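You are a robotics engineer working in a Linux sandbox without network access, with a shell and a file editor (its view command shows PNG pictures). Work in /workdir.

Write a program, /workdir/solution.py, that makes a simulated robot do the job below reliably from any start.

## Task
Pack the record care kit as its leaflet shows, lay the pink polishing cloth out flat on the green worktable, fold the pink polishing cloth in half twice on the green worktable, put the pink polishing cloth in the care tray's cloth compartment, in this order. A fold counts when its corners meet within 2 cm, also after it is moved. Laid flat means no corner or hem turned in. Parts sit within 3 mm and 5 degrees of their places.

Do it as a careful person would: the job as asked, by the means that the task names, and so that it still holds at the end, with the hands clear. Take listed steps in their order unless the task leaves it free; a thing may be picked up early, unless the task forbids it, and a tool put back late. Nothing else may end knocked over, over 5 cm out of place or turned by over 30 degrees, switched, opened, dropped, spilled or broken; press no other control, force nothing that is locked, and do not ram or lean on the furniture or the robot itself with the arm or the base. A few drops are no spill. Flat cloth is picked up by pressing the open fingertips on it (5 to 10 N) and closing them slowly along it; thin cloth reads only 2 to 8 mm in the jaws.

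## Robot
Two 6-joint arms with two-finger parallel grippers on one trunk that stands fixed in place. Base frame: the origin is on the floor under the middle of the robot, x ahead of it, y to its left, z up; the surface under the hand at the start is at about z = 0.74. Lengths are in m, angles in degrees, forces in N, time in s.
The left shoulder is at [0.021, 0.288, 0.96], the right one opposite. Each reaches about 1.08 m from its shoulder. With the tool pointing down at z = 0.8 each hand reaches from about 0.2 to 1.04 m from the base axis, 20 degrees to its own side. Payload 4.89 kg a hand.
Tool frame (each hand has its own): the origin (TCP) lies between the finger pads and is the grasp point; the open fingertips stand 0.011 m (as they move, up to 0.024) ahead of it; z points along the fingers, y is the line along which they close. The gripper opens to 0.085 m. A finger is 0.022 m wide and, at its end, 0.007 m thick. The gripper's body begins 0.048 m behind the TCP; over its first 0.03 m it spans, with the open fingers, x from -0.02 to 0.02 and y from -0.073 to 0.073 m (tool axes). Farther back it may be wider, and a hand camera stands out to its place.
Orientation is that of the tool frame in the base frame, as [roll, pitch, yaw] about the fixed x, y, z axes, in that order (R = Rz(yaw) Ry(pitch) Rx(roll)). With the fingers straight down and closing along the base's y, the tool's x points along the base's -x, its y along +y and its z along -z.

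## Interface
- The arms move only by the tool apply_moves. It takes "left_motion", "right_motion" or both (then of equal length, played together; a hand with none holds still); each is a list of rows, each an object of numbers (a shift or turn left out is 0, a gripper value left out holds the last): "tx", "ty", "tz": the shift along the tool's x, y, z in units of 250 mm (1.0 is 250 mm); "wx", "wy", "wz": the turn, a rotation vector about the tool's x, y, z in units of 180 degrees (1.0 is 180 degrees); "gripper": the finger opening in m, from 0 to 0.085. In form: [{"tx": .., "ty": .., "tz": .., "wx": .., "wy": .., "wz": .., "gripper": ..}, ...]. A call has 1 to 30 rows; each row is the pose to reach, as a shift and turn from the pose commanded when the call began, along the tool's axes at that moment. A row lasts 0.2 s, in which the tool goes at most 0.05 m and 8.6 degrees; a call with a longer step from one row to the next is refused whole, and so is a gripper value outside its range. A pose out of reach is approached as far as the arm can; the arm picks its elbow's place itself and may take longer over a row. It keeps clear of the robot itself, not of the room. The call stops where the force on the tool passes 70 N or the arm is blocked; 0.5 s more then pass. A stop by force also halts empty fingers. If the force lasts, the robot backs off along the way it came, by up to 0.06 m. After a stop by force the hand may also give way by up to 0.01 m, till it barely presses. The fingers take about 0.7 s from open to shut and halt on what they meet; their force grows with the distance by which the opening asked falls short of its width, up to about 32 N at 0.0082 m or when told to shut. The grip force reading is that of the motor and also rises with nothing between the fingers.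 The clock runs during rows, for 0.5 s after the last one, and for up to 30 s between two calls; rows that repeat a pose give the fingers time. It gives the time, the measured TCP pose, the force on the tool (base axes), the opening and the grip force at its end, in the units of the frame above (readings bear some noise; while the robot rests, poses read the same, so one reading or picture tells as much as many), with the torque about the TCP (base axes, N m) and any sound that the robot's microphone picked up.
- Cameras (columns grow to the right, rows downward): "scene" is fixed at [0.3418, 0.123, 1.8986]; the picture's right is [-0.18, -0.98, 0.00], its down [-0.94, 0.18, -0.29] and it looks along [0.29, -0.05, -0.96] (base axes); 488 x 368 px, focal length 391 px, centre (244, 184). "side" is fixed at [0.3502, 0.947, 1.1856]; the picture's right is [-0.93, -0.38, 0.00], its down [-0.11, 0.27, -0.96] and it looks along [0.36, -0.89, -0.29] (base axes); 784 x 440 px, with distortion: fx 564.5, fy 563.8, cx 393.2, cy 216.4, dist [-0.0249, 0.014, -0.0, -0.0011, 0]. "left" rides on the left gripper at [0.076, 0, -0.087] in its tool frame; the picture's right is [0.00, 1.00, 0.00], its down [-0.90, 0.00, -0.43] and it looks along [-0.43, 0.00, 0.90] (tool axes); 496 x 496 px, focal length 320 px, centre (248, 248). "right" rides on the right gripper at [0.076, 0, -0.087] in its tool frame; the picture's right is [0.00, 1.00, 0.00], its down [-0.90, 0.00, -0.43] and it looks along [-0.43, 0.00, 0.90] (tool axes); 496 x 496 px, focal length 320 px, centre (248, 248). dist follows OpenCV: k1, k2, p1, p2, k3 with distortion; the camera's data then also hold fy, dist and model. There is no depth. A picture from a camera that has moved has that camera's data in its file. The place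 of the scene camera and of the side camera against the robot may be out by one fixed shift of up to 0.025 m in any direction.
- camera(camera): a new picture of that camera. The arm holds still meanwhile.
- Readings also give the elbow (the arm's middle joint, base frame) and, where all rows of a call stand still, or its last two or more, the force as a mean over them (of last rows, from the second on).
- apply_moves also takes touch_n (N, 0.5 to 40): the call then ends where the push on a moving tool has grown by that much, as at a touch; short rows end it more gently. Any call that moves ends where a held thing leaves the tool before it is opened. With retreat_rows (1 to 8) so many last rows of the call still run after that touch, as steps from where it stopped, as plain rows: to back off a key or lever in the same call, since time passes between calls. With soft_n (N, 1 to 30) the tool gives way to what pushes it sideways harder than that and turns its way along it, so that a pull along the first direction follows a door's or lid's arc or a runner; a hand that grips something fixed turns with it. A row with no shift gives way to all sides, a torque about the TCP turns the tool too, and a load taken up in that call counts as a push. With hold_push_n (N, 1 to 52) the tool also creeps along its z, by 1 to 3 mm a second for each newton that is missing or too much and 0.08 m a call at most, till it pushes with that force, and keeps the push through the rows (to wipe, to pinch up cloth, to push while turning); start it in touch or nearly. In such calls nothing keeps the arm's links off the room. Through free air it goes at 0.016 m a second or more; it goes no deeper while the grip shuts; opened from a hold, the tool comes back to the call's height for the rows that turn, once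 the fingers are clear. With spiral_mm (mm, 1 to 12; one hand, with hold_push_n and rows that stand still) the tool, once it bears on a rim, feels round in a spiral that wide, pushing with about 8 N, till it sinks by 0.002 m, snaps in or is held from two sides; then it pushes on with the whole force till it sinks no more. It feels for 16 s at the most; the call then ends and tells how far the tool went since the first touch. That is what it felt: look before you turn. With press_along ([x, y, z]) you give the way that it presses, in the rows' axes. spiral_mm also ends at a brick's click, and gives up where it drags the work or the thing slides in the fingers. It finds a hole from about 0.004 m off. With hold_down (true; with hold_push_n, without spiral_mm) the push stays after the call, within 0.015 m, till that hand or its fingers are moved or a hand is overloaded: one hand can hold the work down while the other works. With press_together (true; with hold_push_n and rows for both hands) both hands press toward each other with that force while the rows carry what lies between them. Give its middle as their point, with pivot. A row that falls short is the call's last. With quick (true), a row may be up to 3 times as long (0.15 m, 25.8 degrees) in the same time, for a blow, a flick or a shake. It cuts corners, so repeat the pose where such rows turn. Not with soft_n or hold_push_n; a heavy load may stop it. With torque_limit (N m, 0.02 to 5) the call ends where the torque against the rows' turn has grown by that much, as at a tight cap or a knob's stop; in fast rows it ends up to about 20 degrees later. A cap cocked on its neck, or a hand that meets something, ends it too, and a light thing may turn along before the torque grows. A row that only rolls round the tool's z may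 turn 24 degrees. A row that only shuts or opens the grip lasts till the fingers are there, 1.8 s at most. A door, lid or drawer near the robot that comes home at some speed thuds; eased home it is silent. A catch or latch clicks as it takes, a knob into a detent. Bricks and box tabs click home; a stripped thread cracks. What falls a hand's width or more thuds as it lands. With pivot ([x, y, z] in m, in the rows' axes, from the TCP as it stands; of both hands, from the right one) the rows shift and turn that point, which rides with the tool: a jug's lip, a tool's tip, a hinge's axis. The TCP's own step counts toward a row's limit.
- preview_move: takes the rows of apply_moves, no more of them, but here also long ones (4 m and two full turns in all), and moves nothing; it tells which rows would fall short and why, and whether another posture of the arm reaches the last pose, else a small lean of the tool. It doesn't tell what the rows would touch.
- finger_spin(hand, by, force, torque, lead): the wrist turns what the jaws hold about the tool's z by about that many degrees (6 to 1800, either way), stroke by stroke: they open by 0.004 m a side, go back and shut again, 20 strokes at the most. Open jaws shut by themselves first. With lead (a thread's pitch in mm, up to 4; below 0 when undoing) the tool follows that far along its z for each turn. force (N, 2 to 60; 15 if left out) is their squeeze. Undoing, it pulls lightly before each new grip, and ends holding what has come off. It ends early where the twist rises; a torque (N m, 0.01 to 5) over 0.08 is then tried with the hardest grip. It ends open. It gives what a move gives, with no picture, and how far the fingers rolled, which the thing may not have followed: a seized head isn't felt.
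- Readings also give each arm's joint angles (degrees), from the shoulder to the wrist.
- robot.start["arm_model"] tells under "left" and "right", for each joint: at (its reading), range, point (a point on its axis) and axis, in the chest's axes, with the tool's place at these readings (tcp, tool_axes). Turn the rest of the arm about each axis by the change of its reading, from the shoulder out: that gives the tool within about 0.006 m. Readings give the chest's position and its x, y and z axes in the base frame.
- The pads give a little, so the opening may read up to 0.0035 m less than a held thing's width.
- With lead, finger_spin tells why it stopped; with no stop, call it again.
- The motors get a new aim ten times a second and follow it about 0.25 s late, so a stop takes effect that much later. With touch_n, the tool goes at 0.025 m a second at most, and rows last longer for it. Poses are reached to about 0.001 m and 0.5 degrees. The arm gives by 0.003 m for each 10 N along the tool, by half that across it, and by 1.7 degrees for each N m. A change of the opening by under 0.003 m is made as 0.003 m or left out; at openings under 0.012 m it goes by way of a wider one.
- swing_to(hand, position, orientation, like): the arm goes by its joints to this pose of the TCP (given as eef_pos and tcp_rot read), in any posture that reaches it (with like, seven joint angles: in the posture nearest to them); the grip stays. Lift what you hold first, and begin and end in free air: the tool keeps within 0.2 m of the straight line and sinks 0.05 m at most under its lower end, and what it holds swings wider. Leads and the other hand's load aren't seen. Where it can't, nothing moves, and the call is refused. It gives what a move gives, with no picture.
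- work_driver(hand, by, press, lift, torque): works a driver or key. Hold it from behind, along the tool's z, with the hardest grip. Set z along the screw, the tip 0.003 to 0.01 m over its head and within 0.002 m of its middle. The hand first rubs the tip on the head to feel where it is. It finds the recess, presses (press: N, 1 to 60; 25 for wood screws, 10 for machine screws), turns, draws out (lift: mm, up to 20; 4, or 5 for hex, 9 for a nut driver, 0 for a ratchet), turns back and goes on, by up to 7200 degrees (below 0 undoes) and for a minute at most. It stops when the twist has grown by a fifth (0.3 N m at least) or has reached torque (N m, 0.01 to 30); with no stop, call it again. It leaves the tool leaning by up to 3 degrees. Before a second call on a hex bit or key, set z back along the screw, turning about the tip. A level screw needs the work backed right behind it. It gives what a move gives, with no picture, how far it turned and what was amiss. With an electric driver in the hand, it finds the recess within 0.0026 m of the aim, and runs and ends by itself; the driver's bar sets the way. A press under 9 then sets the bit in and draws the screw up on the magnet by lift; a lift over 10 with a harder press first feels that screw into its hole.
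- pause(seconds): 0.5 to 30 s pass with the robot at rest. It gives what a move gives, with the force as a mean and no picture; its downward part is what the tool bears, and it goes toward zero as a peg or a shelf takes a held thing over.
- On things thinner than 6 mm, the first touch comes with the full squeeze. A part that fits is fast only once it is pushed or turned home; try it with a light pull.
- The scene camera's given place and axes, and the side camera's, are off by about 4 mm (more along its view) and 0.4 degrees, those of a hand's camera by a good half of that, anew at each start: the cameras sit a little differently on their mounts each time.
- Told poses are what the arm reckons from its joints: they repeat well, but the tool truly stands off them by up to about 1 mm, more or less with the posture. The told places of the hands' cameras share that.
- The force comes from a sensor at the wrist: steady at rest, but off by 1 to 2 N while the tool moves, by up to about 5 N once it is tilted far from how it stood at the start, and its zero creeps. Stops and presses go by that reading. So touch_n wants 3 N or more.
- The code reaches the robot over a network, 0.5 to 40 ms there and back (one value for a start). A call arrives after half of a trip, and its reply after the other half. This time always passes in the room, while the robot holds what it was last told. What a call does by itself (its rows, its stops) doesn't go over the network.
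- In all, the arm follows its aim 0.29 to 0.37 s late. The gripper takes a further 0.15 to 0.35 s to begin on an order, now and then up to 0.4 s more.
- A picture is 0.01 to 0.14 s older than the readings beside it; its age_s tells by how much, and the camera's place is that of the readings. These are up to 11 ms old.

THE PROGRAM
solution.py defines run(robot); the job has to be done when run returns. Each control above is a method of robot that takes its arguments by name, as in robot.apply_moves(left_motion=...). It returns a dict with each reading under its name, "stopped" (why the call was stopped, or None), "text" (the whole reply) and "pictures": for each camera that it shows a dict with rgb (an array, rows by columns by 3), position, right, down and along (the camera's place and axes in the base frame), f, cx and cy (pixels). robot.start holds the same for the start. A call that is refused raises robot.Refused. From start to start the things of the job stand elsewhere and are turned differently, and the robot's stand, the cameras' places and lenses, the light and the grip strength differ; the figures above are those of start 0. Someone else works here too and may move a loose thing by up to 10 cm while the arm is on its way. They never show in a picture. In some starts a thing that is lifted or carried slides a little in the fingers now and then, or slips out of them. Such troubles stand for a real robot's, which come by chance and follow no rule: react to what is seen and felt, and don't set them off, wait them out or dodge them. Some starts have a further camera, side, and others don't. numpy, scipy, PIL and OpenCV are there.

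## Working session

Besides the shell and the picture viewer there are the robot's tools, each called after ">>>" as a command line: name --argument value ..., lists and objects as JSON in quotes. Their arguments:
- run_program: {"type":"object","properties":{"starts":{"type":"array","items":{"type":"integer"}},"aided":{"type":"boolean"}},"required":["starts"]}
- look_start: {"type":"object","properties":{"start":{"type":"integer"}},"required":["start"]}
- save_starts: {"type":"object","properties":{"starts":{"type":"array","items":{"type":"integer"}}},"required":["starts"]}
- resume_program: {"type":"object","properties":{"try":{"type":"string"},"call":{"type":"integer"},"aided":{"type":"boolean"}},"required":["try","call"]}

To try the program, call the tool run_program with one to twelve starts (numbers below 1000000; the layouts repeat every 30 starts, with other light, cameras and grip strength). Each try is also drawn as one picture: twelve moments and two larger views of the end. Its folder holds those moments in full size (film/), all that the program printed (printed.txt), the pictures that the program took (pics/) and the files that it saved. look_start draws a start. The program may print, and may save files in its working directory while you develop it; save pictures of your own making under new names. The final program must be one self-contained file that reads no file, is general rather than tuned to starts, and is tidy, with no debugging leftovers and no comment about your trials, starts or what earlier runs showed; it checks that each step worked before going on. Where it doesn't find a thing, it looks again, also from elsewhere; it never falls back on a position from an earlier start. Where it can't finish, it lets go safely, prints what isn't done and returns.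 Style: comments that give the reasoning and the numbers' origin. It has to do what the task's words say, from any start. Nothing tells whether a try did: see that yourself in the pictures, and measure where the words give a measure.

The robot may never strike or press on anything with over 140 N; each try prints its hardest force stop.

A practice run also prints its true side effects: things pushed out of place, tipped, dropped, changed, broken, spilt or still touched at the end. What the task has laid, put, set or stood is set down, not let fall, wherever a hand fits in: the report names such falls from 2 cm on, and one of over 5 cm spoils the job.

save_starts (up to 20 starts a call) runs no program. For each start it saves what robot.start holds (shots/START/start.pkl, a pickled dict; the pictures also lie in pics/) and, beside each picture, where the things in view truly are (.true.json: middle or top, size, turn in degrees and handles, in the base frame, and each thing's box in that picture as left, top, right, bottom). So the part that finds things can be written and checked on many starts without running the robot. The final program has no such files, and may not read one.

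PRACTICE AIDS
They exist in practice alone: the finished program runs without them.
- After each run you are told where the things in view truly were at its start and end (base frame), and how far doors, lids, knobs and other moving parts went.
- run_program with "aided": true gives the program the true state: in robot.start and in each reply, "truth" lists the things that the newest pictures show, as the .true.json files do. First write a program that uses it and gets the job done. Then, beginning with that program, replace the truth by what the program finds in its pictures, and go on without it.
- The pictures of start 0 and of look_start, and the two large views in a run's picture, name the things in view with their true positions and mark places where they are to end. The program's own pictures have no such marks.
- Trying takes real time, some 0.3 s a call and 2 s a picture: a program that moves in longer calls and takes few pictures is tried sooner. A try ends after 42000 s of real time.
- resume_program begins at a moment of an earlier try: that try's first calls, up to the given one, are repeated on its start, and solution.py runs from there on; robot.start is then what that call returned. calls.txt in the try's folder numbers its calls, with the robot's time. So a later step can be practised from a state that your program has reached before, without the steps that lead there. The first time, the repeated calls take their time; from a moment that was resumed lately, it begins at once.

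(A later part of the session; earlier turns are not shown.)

```bash
cd /workdir; cat src/62_hands.py; cat src/90_run.py
```

```text
# ------------------------------------------------------------------------------------------------
# Handling cloth
# ------------------------------------------------------------------------------------------------

AHEAD, LEFT = np.eye(2)
SIDES = {"left": LEFT, "right": -LEFT}
ASIDE = {"left": tool([0.42, 0.62, 1.02]), "right": tool([0.45, -0.30, 1.02])}
LIGHT_PRESS = 7.0                   # the middle of what the job's notes give for a pinch
FIRM_PRESS = 17.0
CLOSING_STEP = 0.012
GIVE = 0.00038                      # per newton: the arm's 0.3 mm, and a little for pads and cloth

# A way to take the cloth: the tool's pose with its fingertips on the ground, and the opening it starts from.
Pinch = collections.namedtuple("Pinch", "frame opening")


def level(vector, z=0.0):
    return np.array([*vector[:2], z])


def tip_of(frame):
    return apply(frame, [0, 0, fingertip(0.0)])


def with_tip(point, yaw=0.0, lean=(0.0, 0.0)):
    """Like tool(), but with the shut fingertips at the point."""
    frame = tool(np.zeros(3), yaw, lean)
    return shifted(frame, point - tip_of(frame))


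def pinch_at(point, yaw, opening, lean, ground):
    rotation = tool(np.zeros(3), yaw, lean)[:3, :3]
    rise = abs(rotation[2, :2]) @ [0.011, opening / 2 + 0.007]
    return Pinch(pose(level(point, ground + rise) - rotation[:, 2] * fingertip(opening), rotation), opening)


def closing(gaps):
    """The openings to ask for, to pass through these gaps; one under 12 mm would go by way of a wider one."""
    return list(gaps[1:] * (gaps[1:] > 0.012))


def trailing(length, drag, low=0.006):
    """Marks for laying down a cloth that hangs that far, and dragging it on by that much.

    A cloth dragged over the ground sags so that it spans about 1 - height^2 of its length. On that
    parabola it stays taut: its lower edge trails instead of being tucked under, and it doesn't arch.
    """
    return [(low + (length - low) * height, (length + drag - 0.012) * (1 - height ** 2))
            for height in np.linspace(1, 0, 11)] + [(low, length + drag)]


class ClothHands:
    """Looks at the cloth, takes it, lays it and lets it go."""

    def __init__(self, bench):
        self.bench, self.arms = bench, bench.arms
        self.plan = Plan((0.15, -0.30), (1.15, 0.80), 0.005)
        self.bare = None            # the cells of the plan where nothing but the cloth lies on the table
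        self.far_x = None           # where the shelf begins
        self.spot = None            # the middle of the place where the cloth is laid out
        self.place = None           # where it was last seen or laid

    def rise(self):
        # An arm that is folded up close to the trunk only comes free forward.
        for ahead in (0.0, 0.06):
            low = {hand: at_height(shifted(frame, level(ahead * AHEAD)), SAFE_Z)
                   for hand, frame in self.arms.aim.items() if frame[2, 3] < SAFE_Z - 0.005}
            if low:
                self.arms.move(**low)

    def aside(self, hand):
        """Out of the other hand's way and view. If that one bars the way, it goes first."""
        for mover in (hand, OTHER[hand], hand):
            if dist(self.arms.aim[hand][:3, 3], ASIDE[hand][:3, 3]) > 0.05:
                self.arms.travel(**{mover: ASIDE[mover]})

    def view_of(self, point, height, stances=(("right", 0), ("right", -115), ("left", 0), ("left", 90))):
        """A view from above by the first hand and yaw that reach; the right camera is the calibrated one."""
        for hand, yaw in stances:
            frame = overlook(point, height, yaw)
            if self.arms.stretch(hand, frame) < FULL_STRETCH:
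                break
        self.rise()
        self.aside(OTHER[hand])
        self.arms.travel(grip={hand: WIDE_OPEN}, **{hand: frame})
        return self.bench.look(hand)

    def survey(self):
        """Map the bare table left of the tray, and choose a spot with room that both hands reach."""
        bare = np.zeros(self.plan.shape, bool)
        for point in ((0.55, 0.10), (0.70, 0.25), (0.66, 0.46)):
            view = self.view_of(point, 0.46, [("left", 90)])
            image, seen = self.plan.straighten(view, np.maximum(view.odds("table"), pink_in(view)), TABLE_Z)
            bare |= seen & (image > 0.5)
            cloth = Outline.find(view)
            self.place = cloth.middle if cloth else self.place
        self.bare = ndimage.binary_opening(ndimage.binary_fill_holes(ndimage.binary_closing(bare, iterations=2)),
                                           iterations=3)
        if not self.bare.any():
            raise GiveUp("no bare table was found for the cloth")
        # The shelf overhangs the table's far edge by 50 mm.
        self.far_x = self.plan.points[self.bare][:, 0].max() - 0.06
        free = self.bare & (self.plan.points[..., 0] < self.far_x - 0.03)
        for part, frame in self.bench.places().items():
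            # A hand's camera sticks out by 0.1 m, low enough to meet a bottle.
            free &= dist(self.plan.points, part.middle(frame)[:2]) > part.radius + 0.07 * (part.height > 0.05)
        room = ndimage.distance_transform_cdt(np.pad(free, 1))[1:-1, 1:-1] * self.plan.cell
        # 50 mm all round the flat cloth is enough. Of such places the one toward the right arm is taken.
        merit = 10 * np.minimum(room, CLOTH_SIDE / 2 + 0.05) - dist(self.plan.points, [0.58, 0.0])
        self.spot = self.plan.place(np.unravel_index(merit.argmax(), merit.shape))

    def see(self, heights=(0.40, 0.44, 0.48), z=TABLE_Z + 0.002):
        """The cloth's whole outline. If it isn't where it was, the table is searched."""
        aims = [self.spot + shift for shift in ([0, 0], [0.15, 0.2], [-0.1, 0.2], [0, -0.3], [0, -0.6])]
        for aim in aims if self.place is None else [self.place] + aims:
            for height in heights:
                aim = np.array([np.clip(aim[0], 0.42, min(self.far_x - 0.12, 0.86)), aim[1]])
                cloth = Outline.find(self.view_of(aim, height), z)
                if cloth is None:
                    break
                aim = self.place = cloth.middle
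                if cloth.real.all():
                    break
            if cloth is not None:
                return cloth
        raise GiveUp("the cloth was not found")

    def ground_at(self, point):
        """The height of what lies under the cloth there."""
        if outside(TRAY_SIZE, apply(inverse(self.bench.tray), level(point))) < 0:
            return POCKET_FLOOR
        return TABLE_Z if self.plan.read(self.bare, point) > 0.5 else BOARD_Z

    def is_clear(self, hand, frame, opening):
        """Whether the arm reaches this pose, and the hand there is clear of all but the table and the cloth."""
        points = apply(frame, hand_points(opening)) + 0.005 * UP
        low = points[points[:, 2] < BOARD_Z, :2]
        return (self.arms.stretch(hand, frame) < FULL_STRETCH and dist(frame[:2, 3], self.arms.axis[hand]) > 0.29
                and all(self.plan.read(self.bare, point) > 0.5 for point in low[::5])
                and points[:, 0].max() < self.far_x and self.bench.clearance(points) > 0.003)

    def pinches(self, hand, yaw, ways, roll=(0.0, 0.0), ground=TABLE_Z):
        """A pinch for each (point, opening), leaning along the pads if reach or room ask for it; or None."""
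        for lean in (0, 8, -8, 16, -16, 24, -24):
            pinches = [pinch_at(point, yaw, opening, roll + lean * toward(yaw), ground) for point, opening in ways]
            if all(self.is_clear(hand, *pinch) for pinch in pinches):
                return pinches
        return None

    def reaching(self, hand, point, yaw, lean=(0.0, 0.0)):
        """The pose with the fingertips at the point, leaning toward the arm's shoulder as far as its reach needs."""
        for angle in range(0, 42, 2):
            frame = with_tip(point, yaw, lean + angle * unit(self.arms.axis[hand] - point[:2]))
            if self.arms.stretch(hand, frame) < FULL_STRETCH - 0.01:
                break
        return frame

    def yaws_for(self, hand, point, yaw, goal, turn):
        """Those of the jaws' two like yaws from which the wrist can go on to the goal, turning that much."""
        slack, slack_later = self.arms.slack_yaw(hand, point), self.arms.slack_yaw(hand, goal)
        options = slack + wrap(yaw + np.array([0, 180]) - slack)
        return [option for option in options
                if max(abs(option - slack), abs(option + turn - slack_later)) < WRIST_RANGE - 10]

    def tip(self, hand):
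        return tip_of(self.arms.aim[hand])

    def yaw(self, hand):
        return self.arms.split(hand, self.arms.aim[hand])[1]

    def lean(self, hand):
        return -left_of(np.degrees(self.arms.split(hand, self.arms.aim[hand])[0][:2]))

    def holds(self, *hands):
        """Empty jaws shut to 0.4 mm or less; cloth keeps them 0.7 mm apart or more."""
        return all(0.0006 < self.arms.gap(hand) < 0.016 for hand in hands)

    def approach(self, **pinches):
        """Bring the hands over these pinches; a hand that has none makes way."""
        self.rise()
        if len(pinches) == 1:
            self.aside(OTHER[next(iter(pinches))])
        else:
            # A hand that is over the cloth makes way first, so that the two come in from their own sides.
            self.arms.travel(**{hand: shifted(pinches[hand].frame, level(0.08 * SIDES[hand], 0.16)) for hand in HANDS})
        return self.arms.travel(grip={hand: pinch.opening for hand, pinch in pinches.items()},
                                **{hand: shifted(pinch.frame, 0.10 * UP) for hand, pinch in pinches.items()})

    def set_down(self, **pinches):
        """Lower the open fingertips till they all but touch."""
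        def above(hand, height):
            return shifted(pinches[hand].frame, height * UP)

        return (self.arms.move(grip={hand: pinch.opening for hand, pinch in pinches.items()}, settle=2,
                               **{hand: above(hand, 0.03) for hand in pinches})
                and self.arms.play({hand: [above(hand, height) for height in (0.015, 0.006, 0.003, 0.003)]
                                    for hand in pinches}))

    def lift(self, hands, height):
        return self.arms.move(settle=1, **{hand: shifted(self.arms.pose(hand), height * UP) for hand in hands})

    def press(self, hands, force):
        """Bear down steadily, by aiming as much lower as the arm gives. hold_push_n hunts at such forces."""
        for _ in range(3):
            missing = {hand: force - self.arms.force(hand)[2] for hand in hands}
            if max(map(abs, missing.values())) > 2.0:
                self.arms.play({hand: [shifted(self.arms.aim[hand], -GIVE * missing[hand] * UP)] * 3
                                for hand in hands}, sprung=True)

    def close(self, hands, firmly=False, drift=(0.0, 0.0)):
        """Press with the open fingertips, and close them in steps.

        Pressed firmly, a lower layer is gathered as much as the upper one. With a drift, the hand follows
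        the closing that way, so that the finger on that side stays where it is.
        """
        # Cloth that slides from under a finger ends the call, so it is taken up again where it stopped.
        for _ in range(3):
            if firmly:
                self.press(hands, FIRM_PRESS)
            count = max(5, round(max(map(self.arms.gap, hands)) / CLOSING_STEP * (2 if any(drift) else 1)))
            tracks, steps = {}, {}
            for hand in hands:
                gaps = np.linspace(self.arms.gap(hand), 0, count + 1)
                steps[hand] = [None] * 3 + closing(gaps)
                tracks[hand] = [self.arms.aim[hand]] * (3 + count)
                if firmly or any(drift):
                    # The fingers begin a row later than the arm, and their tips advance as they close.
                    steps[hand] += [None] * 3
                    shifts = [level((gaps[0] - gap) / 2 * np.array(drift),
                                    firmly * 0.6 * (fingertip(gap) - fingertip(gaps[0])))
                              for gap in np.pad(np.maximum(gaps, 0.006), (3, 2), "edge")]
                    tracks[hand] = [shifted(self.arms.aim[hand], shift) for shift in shifts]
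            self.arms.play(tracks, steps, **{"sprung": True} if firmly else {"hold_push_n": LIGHT_PRESS})
            if not self.arms.reply["stopped"]:
                break
        # Friction on the table may stall the fingers; they finish as the hand comes off it.
        self.lift(hands, 0.010)

    def take(self, drift=(0.0, 0.0), **choices):
        """Each hand tries its list of pinches till it has cloth; tell whether all then have."""
        if not all(choices.values()) or not self.approach(**{hand: pinches[0] for hand, pinches in choices.items()}):
            return False
        for pinches in zip(*choices.values()):
            empty = {hand: pinch for hand, pinch in zip(choices, pinches) if not self.holds(hand)}
            if self.set_down(**empty):
                self.close(empty, drift=drift)
            if self.holds(*choices):
                return True
        return False

    def drape(self, hands, way, marks, lean=0.0, ground=TABLE_Z, **pace):
        """Lower what hangs from the hands while they move that way, so that it lies out behind them.

        The marks give the fingertips' height over the ground and the way they have gone by then.
        A hand that is lower than the other stays that much lower.
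        """
        tracks, top = {}, max(self.tip(hand)[2] for hand in hands)
        for hand in hands:
            start, yaw = self.tip(hand) + (ground - top) * UP, self.yaw(hand)
            splay = left_of(way) * (self.lean(hand) @ left_of(way))
            tracks[hand] = [self.reaching(hand, start + level(way * run, height), yaw, splay + lean * way)
                            for height, run in marks]
        return self.arms.move(**{"step": 0.035, **pace}, **tracks) and self.holds(*hands)

    def unpinch(self, hands, opening):
        """Open the fingers while they press, which draws the pinched pleat flat again."""
        openings = [None] * 3 + list(np.linspace(0.016, opening, 4))
        tracks = {hand: [backed_off(self.arms.aim[hand], fingertip(gap or 0.0) - fingertip(0.0)) for gap in openings]
                  for hand in hands}
        self.arms.play(tracks, {hand: openings for hand in hands}, hold_push_n=4.0)

    def let_go(self, *hands):
        """Open close over the ground, and draw the fingers out along their length."""
        for _ in range(4):
            heights = {hand: self.tip(hand)[2] - self.ground_at(self.tip(hand)[:2]) for hand in hands}
            high = {hand: shifted(self.arms.aim[hand], (0.015 - height) * UP)
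                    for hand, height in heights.items() if height > 0.028 and self.holds(hand)}
            if high:
                self.arms.move(step=0.025, **high)
        self.arms.set_grip(**{hand: max(self.arms.gap(hand), 0.022) for hand in hands})
        self.arms.move(step=0.025, **{hand: backed_off(self.arms.aim[hand], 0.05) for hand in hands})

# ------------------------------------------------------------------------------------------------
# The job
# ------------------------------------------------------------------------------------------------

def stand_clear(packer, folder):
    """Set down whatever is held, and take both hands up."""
    if packer.part is not None and packer.holding():
        try:
            packer.set_down()
        except GiveUp:
            # With no free place for it, the part goes down where the hand is.
            packer.arms.move(right=at_height(packer.arms.aim["right"], TABLE_Z), step=0.005, options={"touch_n": 4})
            packer.let_go(packer.width + RELEASE)
    holding = [hand for hand in HANDS if folder.holds(hand)]
    if holding and folder.bare is not None:
        folder.let_go(*holding)
    folder.rise()


def run(robot):
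    bench = Bench(robot)
    packer, folder = Packer(bench), Stower(bench)
    undone = ["packing the kit", "laying the cloth flat, folding it and stowing it"]
    try:
        bench.take_stock()
        packer.pack_all()
        undone.pop(0)
        folder.finish()
        undone = ["the last check of the kit"]
        packer.pack_all()
        print("The kit is packed, and the cloth lies folded twice in its compartment.")
    except (GiveUp, robot.Refused) as trouble:
        print(f"Stopped, because {trouble}. Not done: {'; '.join(undone)}.")
    stand_clear(packer, folder)
```

```bash
cd /workdir; cat src/64_flatten.py; cat src/66_fold.py
```

```text
# ------------------------------------------------------------------------------------------------
# Laying the cloth flat
# ------------------------------------------------------------------------------------------------

# A corner pinch's distance behind the tip, and its opening. Astride the corner, the fingers stand on the
# table and buckle up all that lies between them. On top of it, they gather the upper layer alone.
ASTRIDE, ON_TOP = (0.013, 0.060), (0.028, 0.046)
HANG_Z = TABLE_Z + 0.34             # from here the cloth hangs free, whichever points are held
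HEM_APART = CLOTH_SIDE - 0.022      # the fingertips' distance with a hem just straight between them
# The hands' heights and ways as they lay the spread cloth down, one pair a row. They start briskly, so that the
# lower corners swing back before they land and aren't run over; they end slowly, so that the cloth isn't thrown.
SWEEP = ((0.225, 0.085), (0.175, 0.165), (0.125, 0.215), (0.100, 0.242), (0.075, 0.266), (0.050, 0.287),
         (0.025, 0.304), (0.006, 0.317), (0.006, 0.330))
FLATTEN_ROUNDS = 36

# For each hand its pinches and its final yaw, and the way in which the hands move as they lay the cloth down.
Spread = collections.namedtuple("Spread", "pinches yaws way")


def lies_flat(cloth, share=0.955):
    """Whether the outline has that share of the cloth's area and sides, like diagonals and four square corners.

    Ripples take up to 5 % off the area, a hem turned in by a finger's width 8 %. A corner turned in
    leaves two blunt ones and shortens a diagonal; hems that are rolled toward a corner make it pointed.
    """
    square, quad = [corner.tip for corner in cloth.corners() if 60 < corner.angle < 110], cloth.quad()
    return (cloth.area > share * CLOTH_SIDE ** 2 and cloth.sides().min() > (share - 0.005) * CLOTH_SIDE
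            and np.ptp(dist(quad[:2], quad[2:])) < (1 - share) * CLOTH_SIDE + 0.001
            and all(any(dist(tip, point) < 0.008 for tip in square) for point in quad))


class Flattener(ClothHands):
    """Opens the cloth by hanging it from two corners and dragging it down onto the table."""

    def __init__(self, bench):
        super().__init__(bench)
        self.rounds = iter(range(FLATTEN_ROUNDS))
        self.tried = []             # places where the hands have just been; other corners go before these
        self.untouched = True       # whether the cloth still lies as it was found
        self.stuck = False          # whether the last spreading opened the cloth no further

    @property
    def landing(self):
        """Where a corner is drawn to: the spot's corner nearest to the right arm."""
        return self.spot - [0.10, 0.09]

    def worth(self, corner):
        return corner.chance * 0.4 ** sum(dist(corner.tip, point) < 0.04 for point in self.tried)

    def facing(self, corner):
        return unit(self.landing - corner.tip) @ corner.out

    def pairs(self, cloth, corners):
        """Pairs of corners with their worth as the two ends of a hem, best first."""
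        rated = []
        for a, b in itertools.combinations(corners, 2):
            apart = dist(a.tip, b.tip) / CLOTH_SIDE
            # A hem in sight is no longer than the cloth's side; hung by a diagonal, the cloth stays doubled.
            fit = 0.04 if apart > 1.06 else apart ** 1.5 * (1.0 if cloth.between(a, b) < 1.07 * CLOTH_SIDE else 0.15)
            if apart > 0.35:
                rated.append((self.worth(a) * self.worth(b) * fit, a, b))
        return sorted(rated, key=lambda entry: -entry[0])

    def pinches_for(self, hand, corner, yaw):
        ways = (ON_TOP, ASTRIDE) if self.stuck and corner.angle > 75 else (ASTRIDE, ON_TOP)
        fingers = [corner.tip - 0.016 * corner.out + side * left_of(corner.out) for side in (-0.035, 0.035)]
        return self.pinches(hand, yaw, [(corner.tip - depth * corner.out, opening) for depth, opening in ways],
                            ground=max(map(self.ground_at, fingers)))

    def hanging(self, way, apart, yaws, z):
        """Both hands' poses over the end of the spot from which the cloth is laid that way."""
        middle = self.spot + 0.015 * AHEAD - way * (CLOTH_SIDE / 2 + 0.055)
        return {hand: self.reaching(hand, level(middle + SIDES[hand] * apart / 2, z), yaws[hand]) for hand in HANDS}

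    def plan_spread(self, cloth, **corners):
        """How to spread the cloth by these two corners, or None if the arms can't take them."""
        across = corners["left"].tip - corners["right"].tip
        apart, heading = np.linalg.norm(across), bearing(across)
        # The wrists meet unless the right hand is well beside the left arm, or far behind the left hand.
        beside = heading - bearing(corners["left"].tip - self.arms.axis["left"])
        if heading > 120 or apart < np.interp(beside, (25, 40, 65), (0.235, 0.20, 0.14), left=1):
            return None
        # The cloth stays on the side of the hem where it lies now, so that its corners aren't turned over.
        way = AHEAD * np.sign((cloth.points.mean(0) - corners["right"].tip) @ left_of(across))
        pinches, yaws = {}, {}
        for hand, side in SIDES.items():
            corner = corners[hand]
            turn = 90 - heading + wrap(bearing(way + side) - bearing(corner.out) - 90 + heading)
            for yaw in self.yaws_for(hand, corner.tip, bearing(-corner.out), self.spot + CLOTH_SIDE / 2 * side, turn):
                camera_between = toward(yaw) @ unit(across) * side[1] > 0.3
                if not pinches.get(hand) and (apart > 0.21 or not camera_between):
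                    pinches[hand], yaws[hand] = self.pinches_for(hand, corner, yaw), yaw + turn
            if not pinches.get(hand) or self.ground_at(corner.tip) > TABLE_Z:
                return None
        return Spread(pinches, yaws, way)

    def spread(self, pinches, yaws, way):
        """Lift two corners, draw them apart till the cloth is taut, and lay it down; tell whether that went well."""
        def apart():
            return dist(*map(self.tip, HANDS))

        taut_z, laid = TABLE_Z + CLOTH_SIDE + 0.03, False
        if not self.take(**pinches):
            self.tried += [pinches[hand][0].frame[:2, 3] for hand in HANDS if not self.holds(hand)]
        elif self.lift(HANDS, 0.12) and self.arms.move(**self.hanging(way, apart() - 0.01, yaws, HANG_Z)):
            taut = not self.arms.move(step=0.005, options={"touch_n": 3}, **self.hanging(way, HEM_APART, yaws, HANG_Z))
            laid = (self.holds(*HANDS) and self.arms.move(**self.hanging(way, apart() - 0.005 * taut, yaws, taut_z))
                    and self.drape(HANDS, way, SWEEP, step=0.13, turn=20.0, settle=1, options={"quick": True}))
        if laid:
            self.unpinch(HANDS, 0.050)
            self.place, self.tried = self.spot, [self.tip(hand)[:2] for hand in HANDS]
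        # If one hand has lost its corner on the way, the other lays the cloth out alone.
        holding = [hand for hand in HANDS if self.holds(hand)]
        if len(holding) == 1 and self.tip(holding[0])[2] > TABLE_Z + 0.05:
            self.let_go(OTHER[holding[0]])
            self.arms.move(**{OTHER[holding[0]]: at_height(self.arms.aim[OTHER[holding[0]]], SAFE_Z + 0.1)})
            self.aside(OTHER[holding[0]])
            self.draw(holding[0], self.yaw(holding[0]), hang=True)
        else:
            self.let_go(*HANDS)
        return laid

    def shortfall(self, cloth, way):
        """By how much ripples and rolls have shortened the middle line that runs that way."""
        out = cloth.axis(way)
        return CLOTH_SIDE - (cloth.edge(out) - cloth.edge(-out)) @ out

    def unroll(self, cloth, way):
        """Drag the cloth that way or the opposite one, by its sounder hem, so that the other trails and unrolls."""
        def soundness(out):
            chances = [corner.chance for corner in cloth.corners() if (corner.tip - cloth.middle) @ out > 0]
            return sum(sorted(chances)[-2:])

        out = max((way, -way), key=lambda out: soundness(out) + 0.1 * np.sign(out @ (self.spot - cloth.middle)))
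        self.smooth(cloth, out, 0.035 + np.clip(1.5 * self.shortfall(cloth, way), 0, 0.05))

    def fetch(self, cloth):
        """Drag an open cloth back to the spot."""
        out = cloth.axis(self.spot - cloth.middle)
        self.smooth(cloth, out, max((self.spot - cloth.middle) @ out, 0.03))

    def smooth(self, cloth, way, length=0.035):
        """Drag the cloth on under the open fingertips, by the middle of the hem that faces that way.

        A hem sags between the hands that hold its ends, and that leaves a ridge behind it.
        """
        out = cloth.axis(way)
        hem = cloth.edge(out) - 0.005 * out
        for hand in sorted(HANDS, key=lambda hand: abs(dist(hem, self.arms.axis[hand]) - 0.65)):
            ends = self.pinches(hand, wrap(bearing(out), 180), [(hem, WIDE_OPEN), (hem + length * out, WIDE_OPEN)])
            if ends and self.approach(**{hand: ends[0]}) and self.set_down(**{hand: ends[0]}):
                self.press([hand], LIGHT_PRESS)
                self.arms.move(step=0.007, options={"sprung": True},
                               **{hand: shifted(self.arms.aim[hand], level(length * out))})
                self.lift([hand], 0.03)
                return

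    def draw(self, hand, yaw, hang):
        """Bring the held corner to the landing with the rest trailing behind, low or after hanging it free."""
        start = self.spot + [0.12, 0.11 if hand == "left" else -0.02] if hang else self.tip(hand)[:2]
        way = unit(self.landing - start)
        path = [shifted(self.arms.aim[hand], 0.06 * UP), self.reaching(hand, level(start, HANG_Z), yaw)] if hang else []
        path += [self.reaching(hand, level(self.landing - back * way, TABLE_Z + z), yaw)
                 for back, z in ((0.03, 0.02), (0.0, 0.006))]
        if self.arms.move(step=0.035, **{hand: path}):
            self.place, self.tried = self.landing - 0.13 * way, [self.landing]
        else:
            self.tried.append(start)
        self.let_go(hand)

    def pull(self, corner):
        """Draw one corner to where the right hand has room for it; tell whether a hand could get at it.

        Dragged outward over the table, the cloth unrolls. A corner that faces elsewhere would be dragged
        over the heap, so then the cloth is hung up and laid down afresh.
        """
        away = self.landing - corner.tip
        hang = np.linalg.norm(away) < 0.08 or self.facing(corner) < -0.45 or self.ground_at(corner.tip) > TABLE_Z
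        turn = wrap(bearing(-AHEAD - LEFT if hang else away) - bearing(corner.out))
        for hand in HANDS:
            for yaw in self.yaws_for(hand, corner.tip, bearing(-corner.out), self.landing, turn):
                pinches = self.pinches_for(hand, corner, yaw)
                if not pinches:
                    continue
                if self.take(**{hand: pinches}):
                    self.draw(hand, yaw + turn, hang)
                else:
                    self.tried.append(corner.tip)
                    self.let_go(hand)
                return True
        return False

    def choose_spread(self, cloth, pulled):
        """The plan for the best pair of corners that the arms can take. After a pull any fair pair will do."""
        pairs = self.pairs(cloth, cloth.corners())
        plans = (self.plan_spread(cloth, left=left, right=right) for worth, a, b in pairs
                 if worth >= (0.15 if pulled else 0.4) * pairs[0][0] for left, right in ((a, b), (b, a)))
        return next(filter(None, plans), None)

    def pull_best(self, cloth):
        """Pull the most promising corner that a hand can get at, or else the middle of a side.

        A cloth that was let fall lies in pleats along the heap's length; drawn across them, it opens most.
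        """
        corners = sorted(cloth.corners(), key=lambda corner: -self.worth(corner) * (1.3 + self.facing(corner)))
        if self.untouched:
            corners, self.untouched = [cloth.prong(self.landing)] + corners, False
        blunt = [Corner(cloth.edge(out), out, 180, 0.0, 0.0) for out in (-AHEAD, LEFT, -LEFT, AHEAD)]
        if not any(map(self.pull, corners + blunt)):
            raise GiveUp("no hand gets at the cloth")

    def lay_flat(self):
        """Work at the cloth till it lies flat, and return its outline."""
        share, misses, last, laid_toward, drags = 0.0, 0, None, None, []
        for round_number in self.rounds:
            cloth = self.see()
            # Much handling leaves creases that don't lie down again, so a little more is allowed for them.
            if lies_flat(cloth, np.interp(round_number, (7, 18), (0.955, 0.935))):
                return cloth
            before, share = share, cloth.area / CLOTH_SIDE ** 2
            self.stuck = not self.stuck and share < 1.1 * before < 0.7
            # Hands and fingers need 25 mm of bare table round a corner, so an open cloth is kept off the board.
            crowding = self.spot[1] - CLOTH_SIDE / 2 - cloth.points[:, 1].min()
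            if last == "spread" and share > 0.78:
                self.smooth(cloth, laid_toward)
                last, drags = "smooth", [AHEAD, LEFT]
                continue
            # Each pinch creases a corner and a drag does not, so drags are tried before another spreading.
            if drags and share > (0.88 if last == "pull" else 0.8):
                drags.sort(key=lambda way: self.shortfall(cloth, way))
                self.unroll(cloth, drags.pop())
                last = "smooth"
                continue
            if last != "shift" and share > 0.6 and 0.012 < crowding < 0.07:
                self.smooth(cloth, LEFT, crowding + 0.015)
                last = "shift"
                continue
            # A heap hides its hems, so it is drawn out first; so is a cloth that twice wouldn't be spread.
            pulled = last in ("pull", "shift")
            plan = self.choose_spread(cloth, pulled or share > 0.8) if misses < 2 and (pulled or share > 0.45) else None
            drags = []
            if plan is None and share > 0.8 and last != "shift":
                self.fetch(cloth)
                misses, last = 0, "shift"
            elif plan is None:
                self.pull_best(cloth)
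                misses, last, drags = 0, "pull", [AHEAD, LEFT]
            elif self.spread(*plan):
                misses, last, laid_toward = 0, "spread", plan.way
            else:
                misses, last = misses + 1, "miss"
        raise GiveUp("the cloth could not be laid flat")


# ------------------------------------------------------------------------------------------------
# Folding the cloth
# ------------------------------------------------------------------------------------------------

FOLD_OPENINGS = (0.046, 0.054, 0.040)   # narrower jaws raise no pleat, much wider ones a flat-topped one
TWO_LAYERS = 0.0027                     # a pleat of one layer reads some 2 mm in the jaws, one of two 3 to 5 mm
STRIP_HEADING = 15                      # nearer to straight ahead, the two wrists would meet
HALF_HANG = 0.113                       # how far half the cloth hangs below the fingertips, less the pleat
LEAD = 30                               # the hands' lean into the way they go as they lay a fold down
SPLAY = 8                               # the right hand's lean away from the left one, for the wrists' room
ARCH_OPENING = 0.075                    # the arch is some 60 mm wide at its foot
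ARCH_TILT = 4.5                         # the jaws' tilt; it leaves 3 mm more to the half that will lie underneath
ARCH_FLANK = 0.050                      # what those jaws gather of each half, with what has risen before
ARCH_CREST = ARCH_FLANK - 0.018         # the right fingertips, 18 mm below the crest, stand so much higher


def lies_folded(cloth, length, tolerance):
    """Whether the outline is that of a neat fold, half the cloth's side wide and that long.

    A fold's bulge and the blur add some 5 mm to each span; layers that miss each other add their offset.
    """
    excess = cloth.spans() - [CLOTH_SIDE / 2, length]
    return (excess.min() > -0.015 and excess.max() < tolerance and cloth.sides().min() > CLOTH_SIDE / 2 - 0.018
            and cloth.area > 0.9 * length * CLOTH_SIDE / 2)


def hem_ends(view, near, out):
    """The two ends of the strip's side that faces that way, seen from a hand just over it; or None."""
    pixels = np.argwhere(ndimage.binary_opening(pink_in(view)))[:, ::-1]
    points = view.on_plane(pixels, TABLE_Z + 0.003)[:, :2] - near
    points = points[dist(points, 0) < 0.17]
    along, outward = points @ left_of(out), points @ out
    # The side's middle rises with the arch, so its place is taken where it still lies on the table.
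    bands = [outward[abs(along - at) < 0.008] for at in (-0.055, 0.055)]
    if not all(map(len, bands)):
        return None
    side = near + out * np.mean([band.max() for band in bands])
    return np.array([side + left_of(out) * along[np.argmax(outward + sign * along)] for sign in (-1, 1)])


class Folder(Flattener):
    """Folds the flat cloth twice.

    Each time it is lifted by the line of the fold to be. Its halves then hang alike, so their corners meet
    without being aimed at. They flare by some 25 mm, which the hands' lead and a drag over the table take
    out of the half that comes to lie underneath.
    """

    def fold_once(self, cloth):
        """Double the cloth from the middles of its side hems, into a strip that points at the robot."""
        outs = {hand: cloth.axis(side) for hand, side in SIDES.items()}
        heading = bearing(outs["left"])
        points = {hand: cloth.edge(out) - 0.010 * out for hand, out in outs.items()}
        pinches = {hand: self.pinches(hand, heading, [(points[hand], opening) for opening in FOLD_OPENINGS])
                   for hand in HANDS}
        if not all(pinches.values()):
            self.fetch(cloth)
        elif self.take(**pinches):
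            self.lay_strip(heading)
        self.let_go(*HANDS)

    def lay_strip(self, heading, drag=0.075):
        """Lift the held middle line, turn it from that heading to the strip's, and lay it down."""
        tips, way = np.array([self.tip(hand)[:2] for hand in HANDS]), toward(STRIP_HEADING - 90)
        middle, end = tips.mean(0), self.spot + 0.05 * way
        start, tracks = end - (HALF_HANG + drag) * way, {hand: [] for hand in HANDS}
        for (hand, side), share in itertools.product(SIDES.items(), np.linspace(0, 1, 6)):
            turn = share * (STRIP_HEADING - heading)
            point = middle + share * (start - middle) + side[1] * dist(*tips) / 2 * toward(heading + turn)
            tracks[hand].append(self.reaching(hand, level(point, TABLE_Z + HALF_HANG + 0.022),
                                              self.yaw(hand) + turn, self.lean(hand) + share * LEAD * way))
        self.place = end - 0.06 * way
        if self.arms.move(step=0.03, settle=2, **tracks):
            self.drape(HANDS, way, trailing(HALF_HANG, drag), LEAD)

    def fold_twice(self, cloth):
        """Double the strip, whose fold lies on the right and whose two hems lie on the left.

        Nothing ties those hems together, and a pinch there often misses the lower one. So the right hand
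        pinches the fold and tips it up, which arches both layers, and the left jaws clamp that arch.
        """
        out = cloth.axis(LEFT)
        fold, hems = cloth.edge(-out) + 0.010 * out, cloth.edge(out) - 0.004 * out
        foot, apart = self.raise_arch(fold, hems, out), dist(fold, hems) - 0.002
        if foot is not None and self.clamp_arch(foot, out, apart):
            self.lay_arch(out, apart)
        self.let_go(*HANDS)

    def pinch_both_layers(self, pinch):
        """Pinch the strip with the right hand. A pleat of the upper layer alone is drawn flat again."""
        if not self.set_down(right=pinch):
            return False
        self.close(["right"], firmly=True)
        if self.arms.gap("right") > TWO_LAYERS:
            return True
        self.arms.move(right=shifted(self.arms.aim["right"], -0.008 * UP), options={"sprung": True})
        self.unpinch(["right"], pinch.opening)
        self.lift(["right"], 0.03)
        return False

    def raise_arch(self, fold, hems, out):
        """Pinch the strip at the fold and tip it up; returns where the hems' middle has gone, or None."""
        roll = (4 - SPLAY) * out
        right = self.pinches("right", bearing(out), [(fold - 0.003 * index * out, opening)
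                                                     for index, opening in enumerate(FOLD_OPENINGS)], roll)
        left = self.pinches("left", bearing(out) - 180, [(hems + 0.012 * out, WIDE_OPEN)])
        if not (left and right and self.approach(left=left[0], right=right[0])):
            return None
        # The strip may have been moved since it was seen.
        before = hem_ends(self.bench.look("left"), hems, out)
        if before is None or dist(before.mean(0), hems) > 0.016 or not any(map(self.pinch_both_layers, right)):
            return None
        tipped = with_tip(level(fold, TABLE_Z + 0.034), self.yaw("right"), roll - 18 * out)
        if not (self.holds("right") and self.arms.move(step=0.008, turn=5, settle=1, right=tipped)):
            return None
        # An arch that reaches the hems draws their ends together by some 30 mm.
        after = hem_ends(self.bench.look("left"), hems, out)
        if after is None or dist(*before) - dist(*after) < 0.008:
            return None
        return hems + after.mean(0) - before.mean(0)

    def clamp_arch(self, foot, out, apart):
        """Shut the left jaws on the arch's flanks, while the right hand rises with its crest.

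        The fingertips stay 8 mm over the table. Pressing on it, they would drag the upper layer alone.
        """
        arms = self.arms
        left = self.pinches("left", bearing(out) - 180, [(foot, ARCH_OPENING)], -ARCH_TILT * left_of(out))
        if not (left and arms.move(left=shifted(left[0].frame, 0.07 * UP), grip={"left": ARCH_OPENING})
                and arms.move(left=shifted(left[0].frame, 0.008 * UP), step=0.02, settle=1)):
            return False
        crest = with_tip(level(foot - apart * out, TABLE_Z + 0.014 + ARCH_CREST), self.yaw("right"),
                         -(SPLAY + 10) * out)
        gaps = np.linspace(arms.gap("left"), 0, 7)
        tracks = {"left": [shifted(arms.aim["left"], (fingertip(gap) - fingertip(gaps[0])) * UP)
                           for gap in np.pad(np.maximum(gaps, 0.006), (1, 2), "edge")],
                  "right": [arms.aim["right"]] * 2 + arms.line("right", arms.aim["right"], crest, 6) + [crest] * 2}
        if not arms.play(tracks, {"left": [None, *closing(gaps), None, None, None]}, sprung=True):
            arms.move(right=crest, grip={"left": 0.0}, settle=3)
        arms.set_grip(left=0.0)
        return self.holds(*HANDS) and arms.gap("left") > TWO_LAYERS

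    def lay_arch(self, out, apart, drag=0.07):
        """Lift the clamped strip clear of the table, and lay it down with the new fold toward the robot."""
        arms, way, hang = self.arms, left_of(out), CLOTH_SIDE / 2 - ARCH_FLANK
        yaws, lead = {hand: self.yaw(hand) for hand in HANDS}, LEAD + 3

        def right_at(point, crest_lean, lean):
            crest = ARCH_CREST * spin(level(left_of(way)), crest_lean) @ UP
            return self.reaching("right", point - level(apart * out) + crest, yaws["right"], lean * way - SPLAY * out)

        def carry(marks, lean, step):
            points = [level(point, TABLE_Z + height) for point, height in marks]
            return arms.move(left=[self.reaching("left", point, yaws["left"], lean * way) for point in points],
                             right=[right_at(point, lean, lean) for point in points], step=step, settle=1)

        end = self.spot + (0.075 - ARCH_CREST) * way + apart / 2 * out
        start = end - (hang + drag) * way
        marks = [(start + run * way, height) for height, run in trailing(hang, drag, 0.008)[::2]] + [(end, 0.008)]
        if not (carry([(self.tip("left"), hang + 0.015)], 0, 0.025) and carry([(start, hang + 0.02)], lead, 0.03)
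                and carry(marks, lead, 0.03)):
            return
        self.place = end - 0.06 * out
        # The left hand leaves sideways. The right one then leads the crest over and down, lest it fall back.
        arms.set_grip(left=0.022)
        arms.move(step=0.02, left=[shifted(arms.aim["left"], level(run * out, rise))
                                   for run, rise in ((0.035, 0.004), (0.07, 0.04))])
        arms.move(step=0.015, right=[right_at(level(end + run * way, TABLE_Z + 0.006), angle, lead)
                                     for angle, run in ((60, 0.002), (90, 0.006))])

    def fold(self, cloth, slack):
        """Fold the flat cloth twice; returns its outline, or None if a fold isn't neat."""
        for step, length, z, tolerance in ((self.fold_once, CLOTH_SIDE, 0.002, 0.014),
                                           (self.fold_twice, CLOTH_SIDE / 2, 0.004, 0.015)):
            before = cloth.area
            for _ in range(3):
                step(cloth)
                cloth = self.see((0.34, 0.42, 0.48), TABLE_Z + z)
                if cloth.area < 0.95 * before:      # else the hands missed it, and it lies as it did
                    break
            if not lies_folded(cloth, length, tolerance + slack):
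                return None
        return cloth
```

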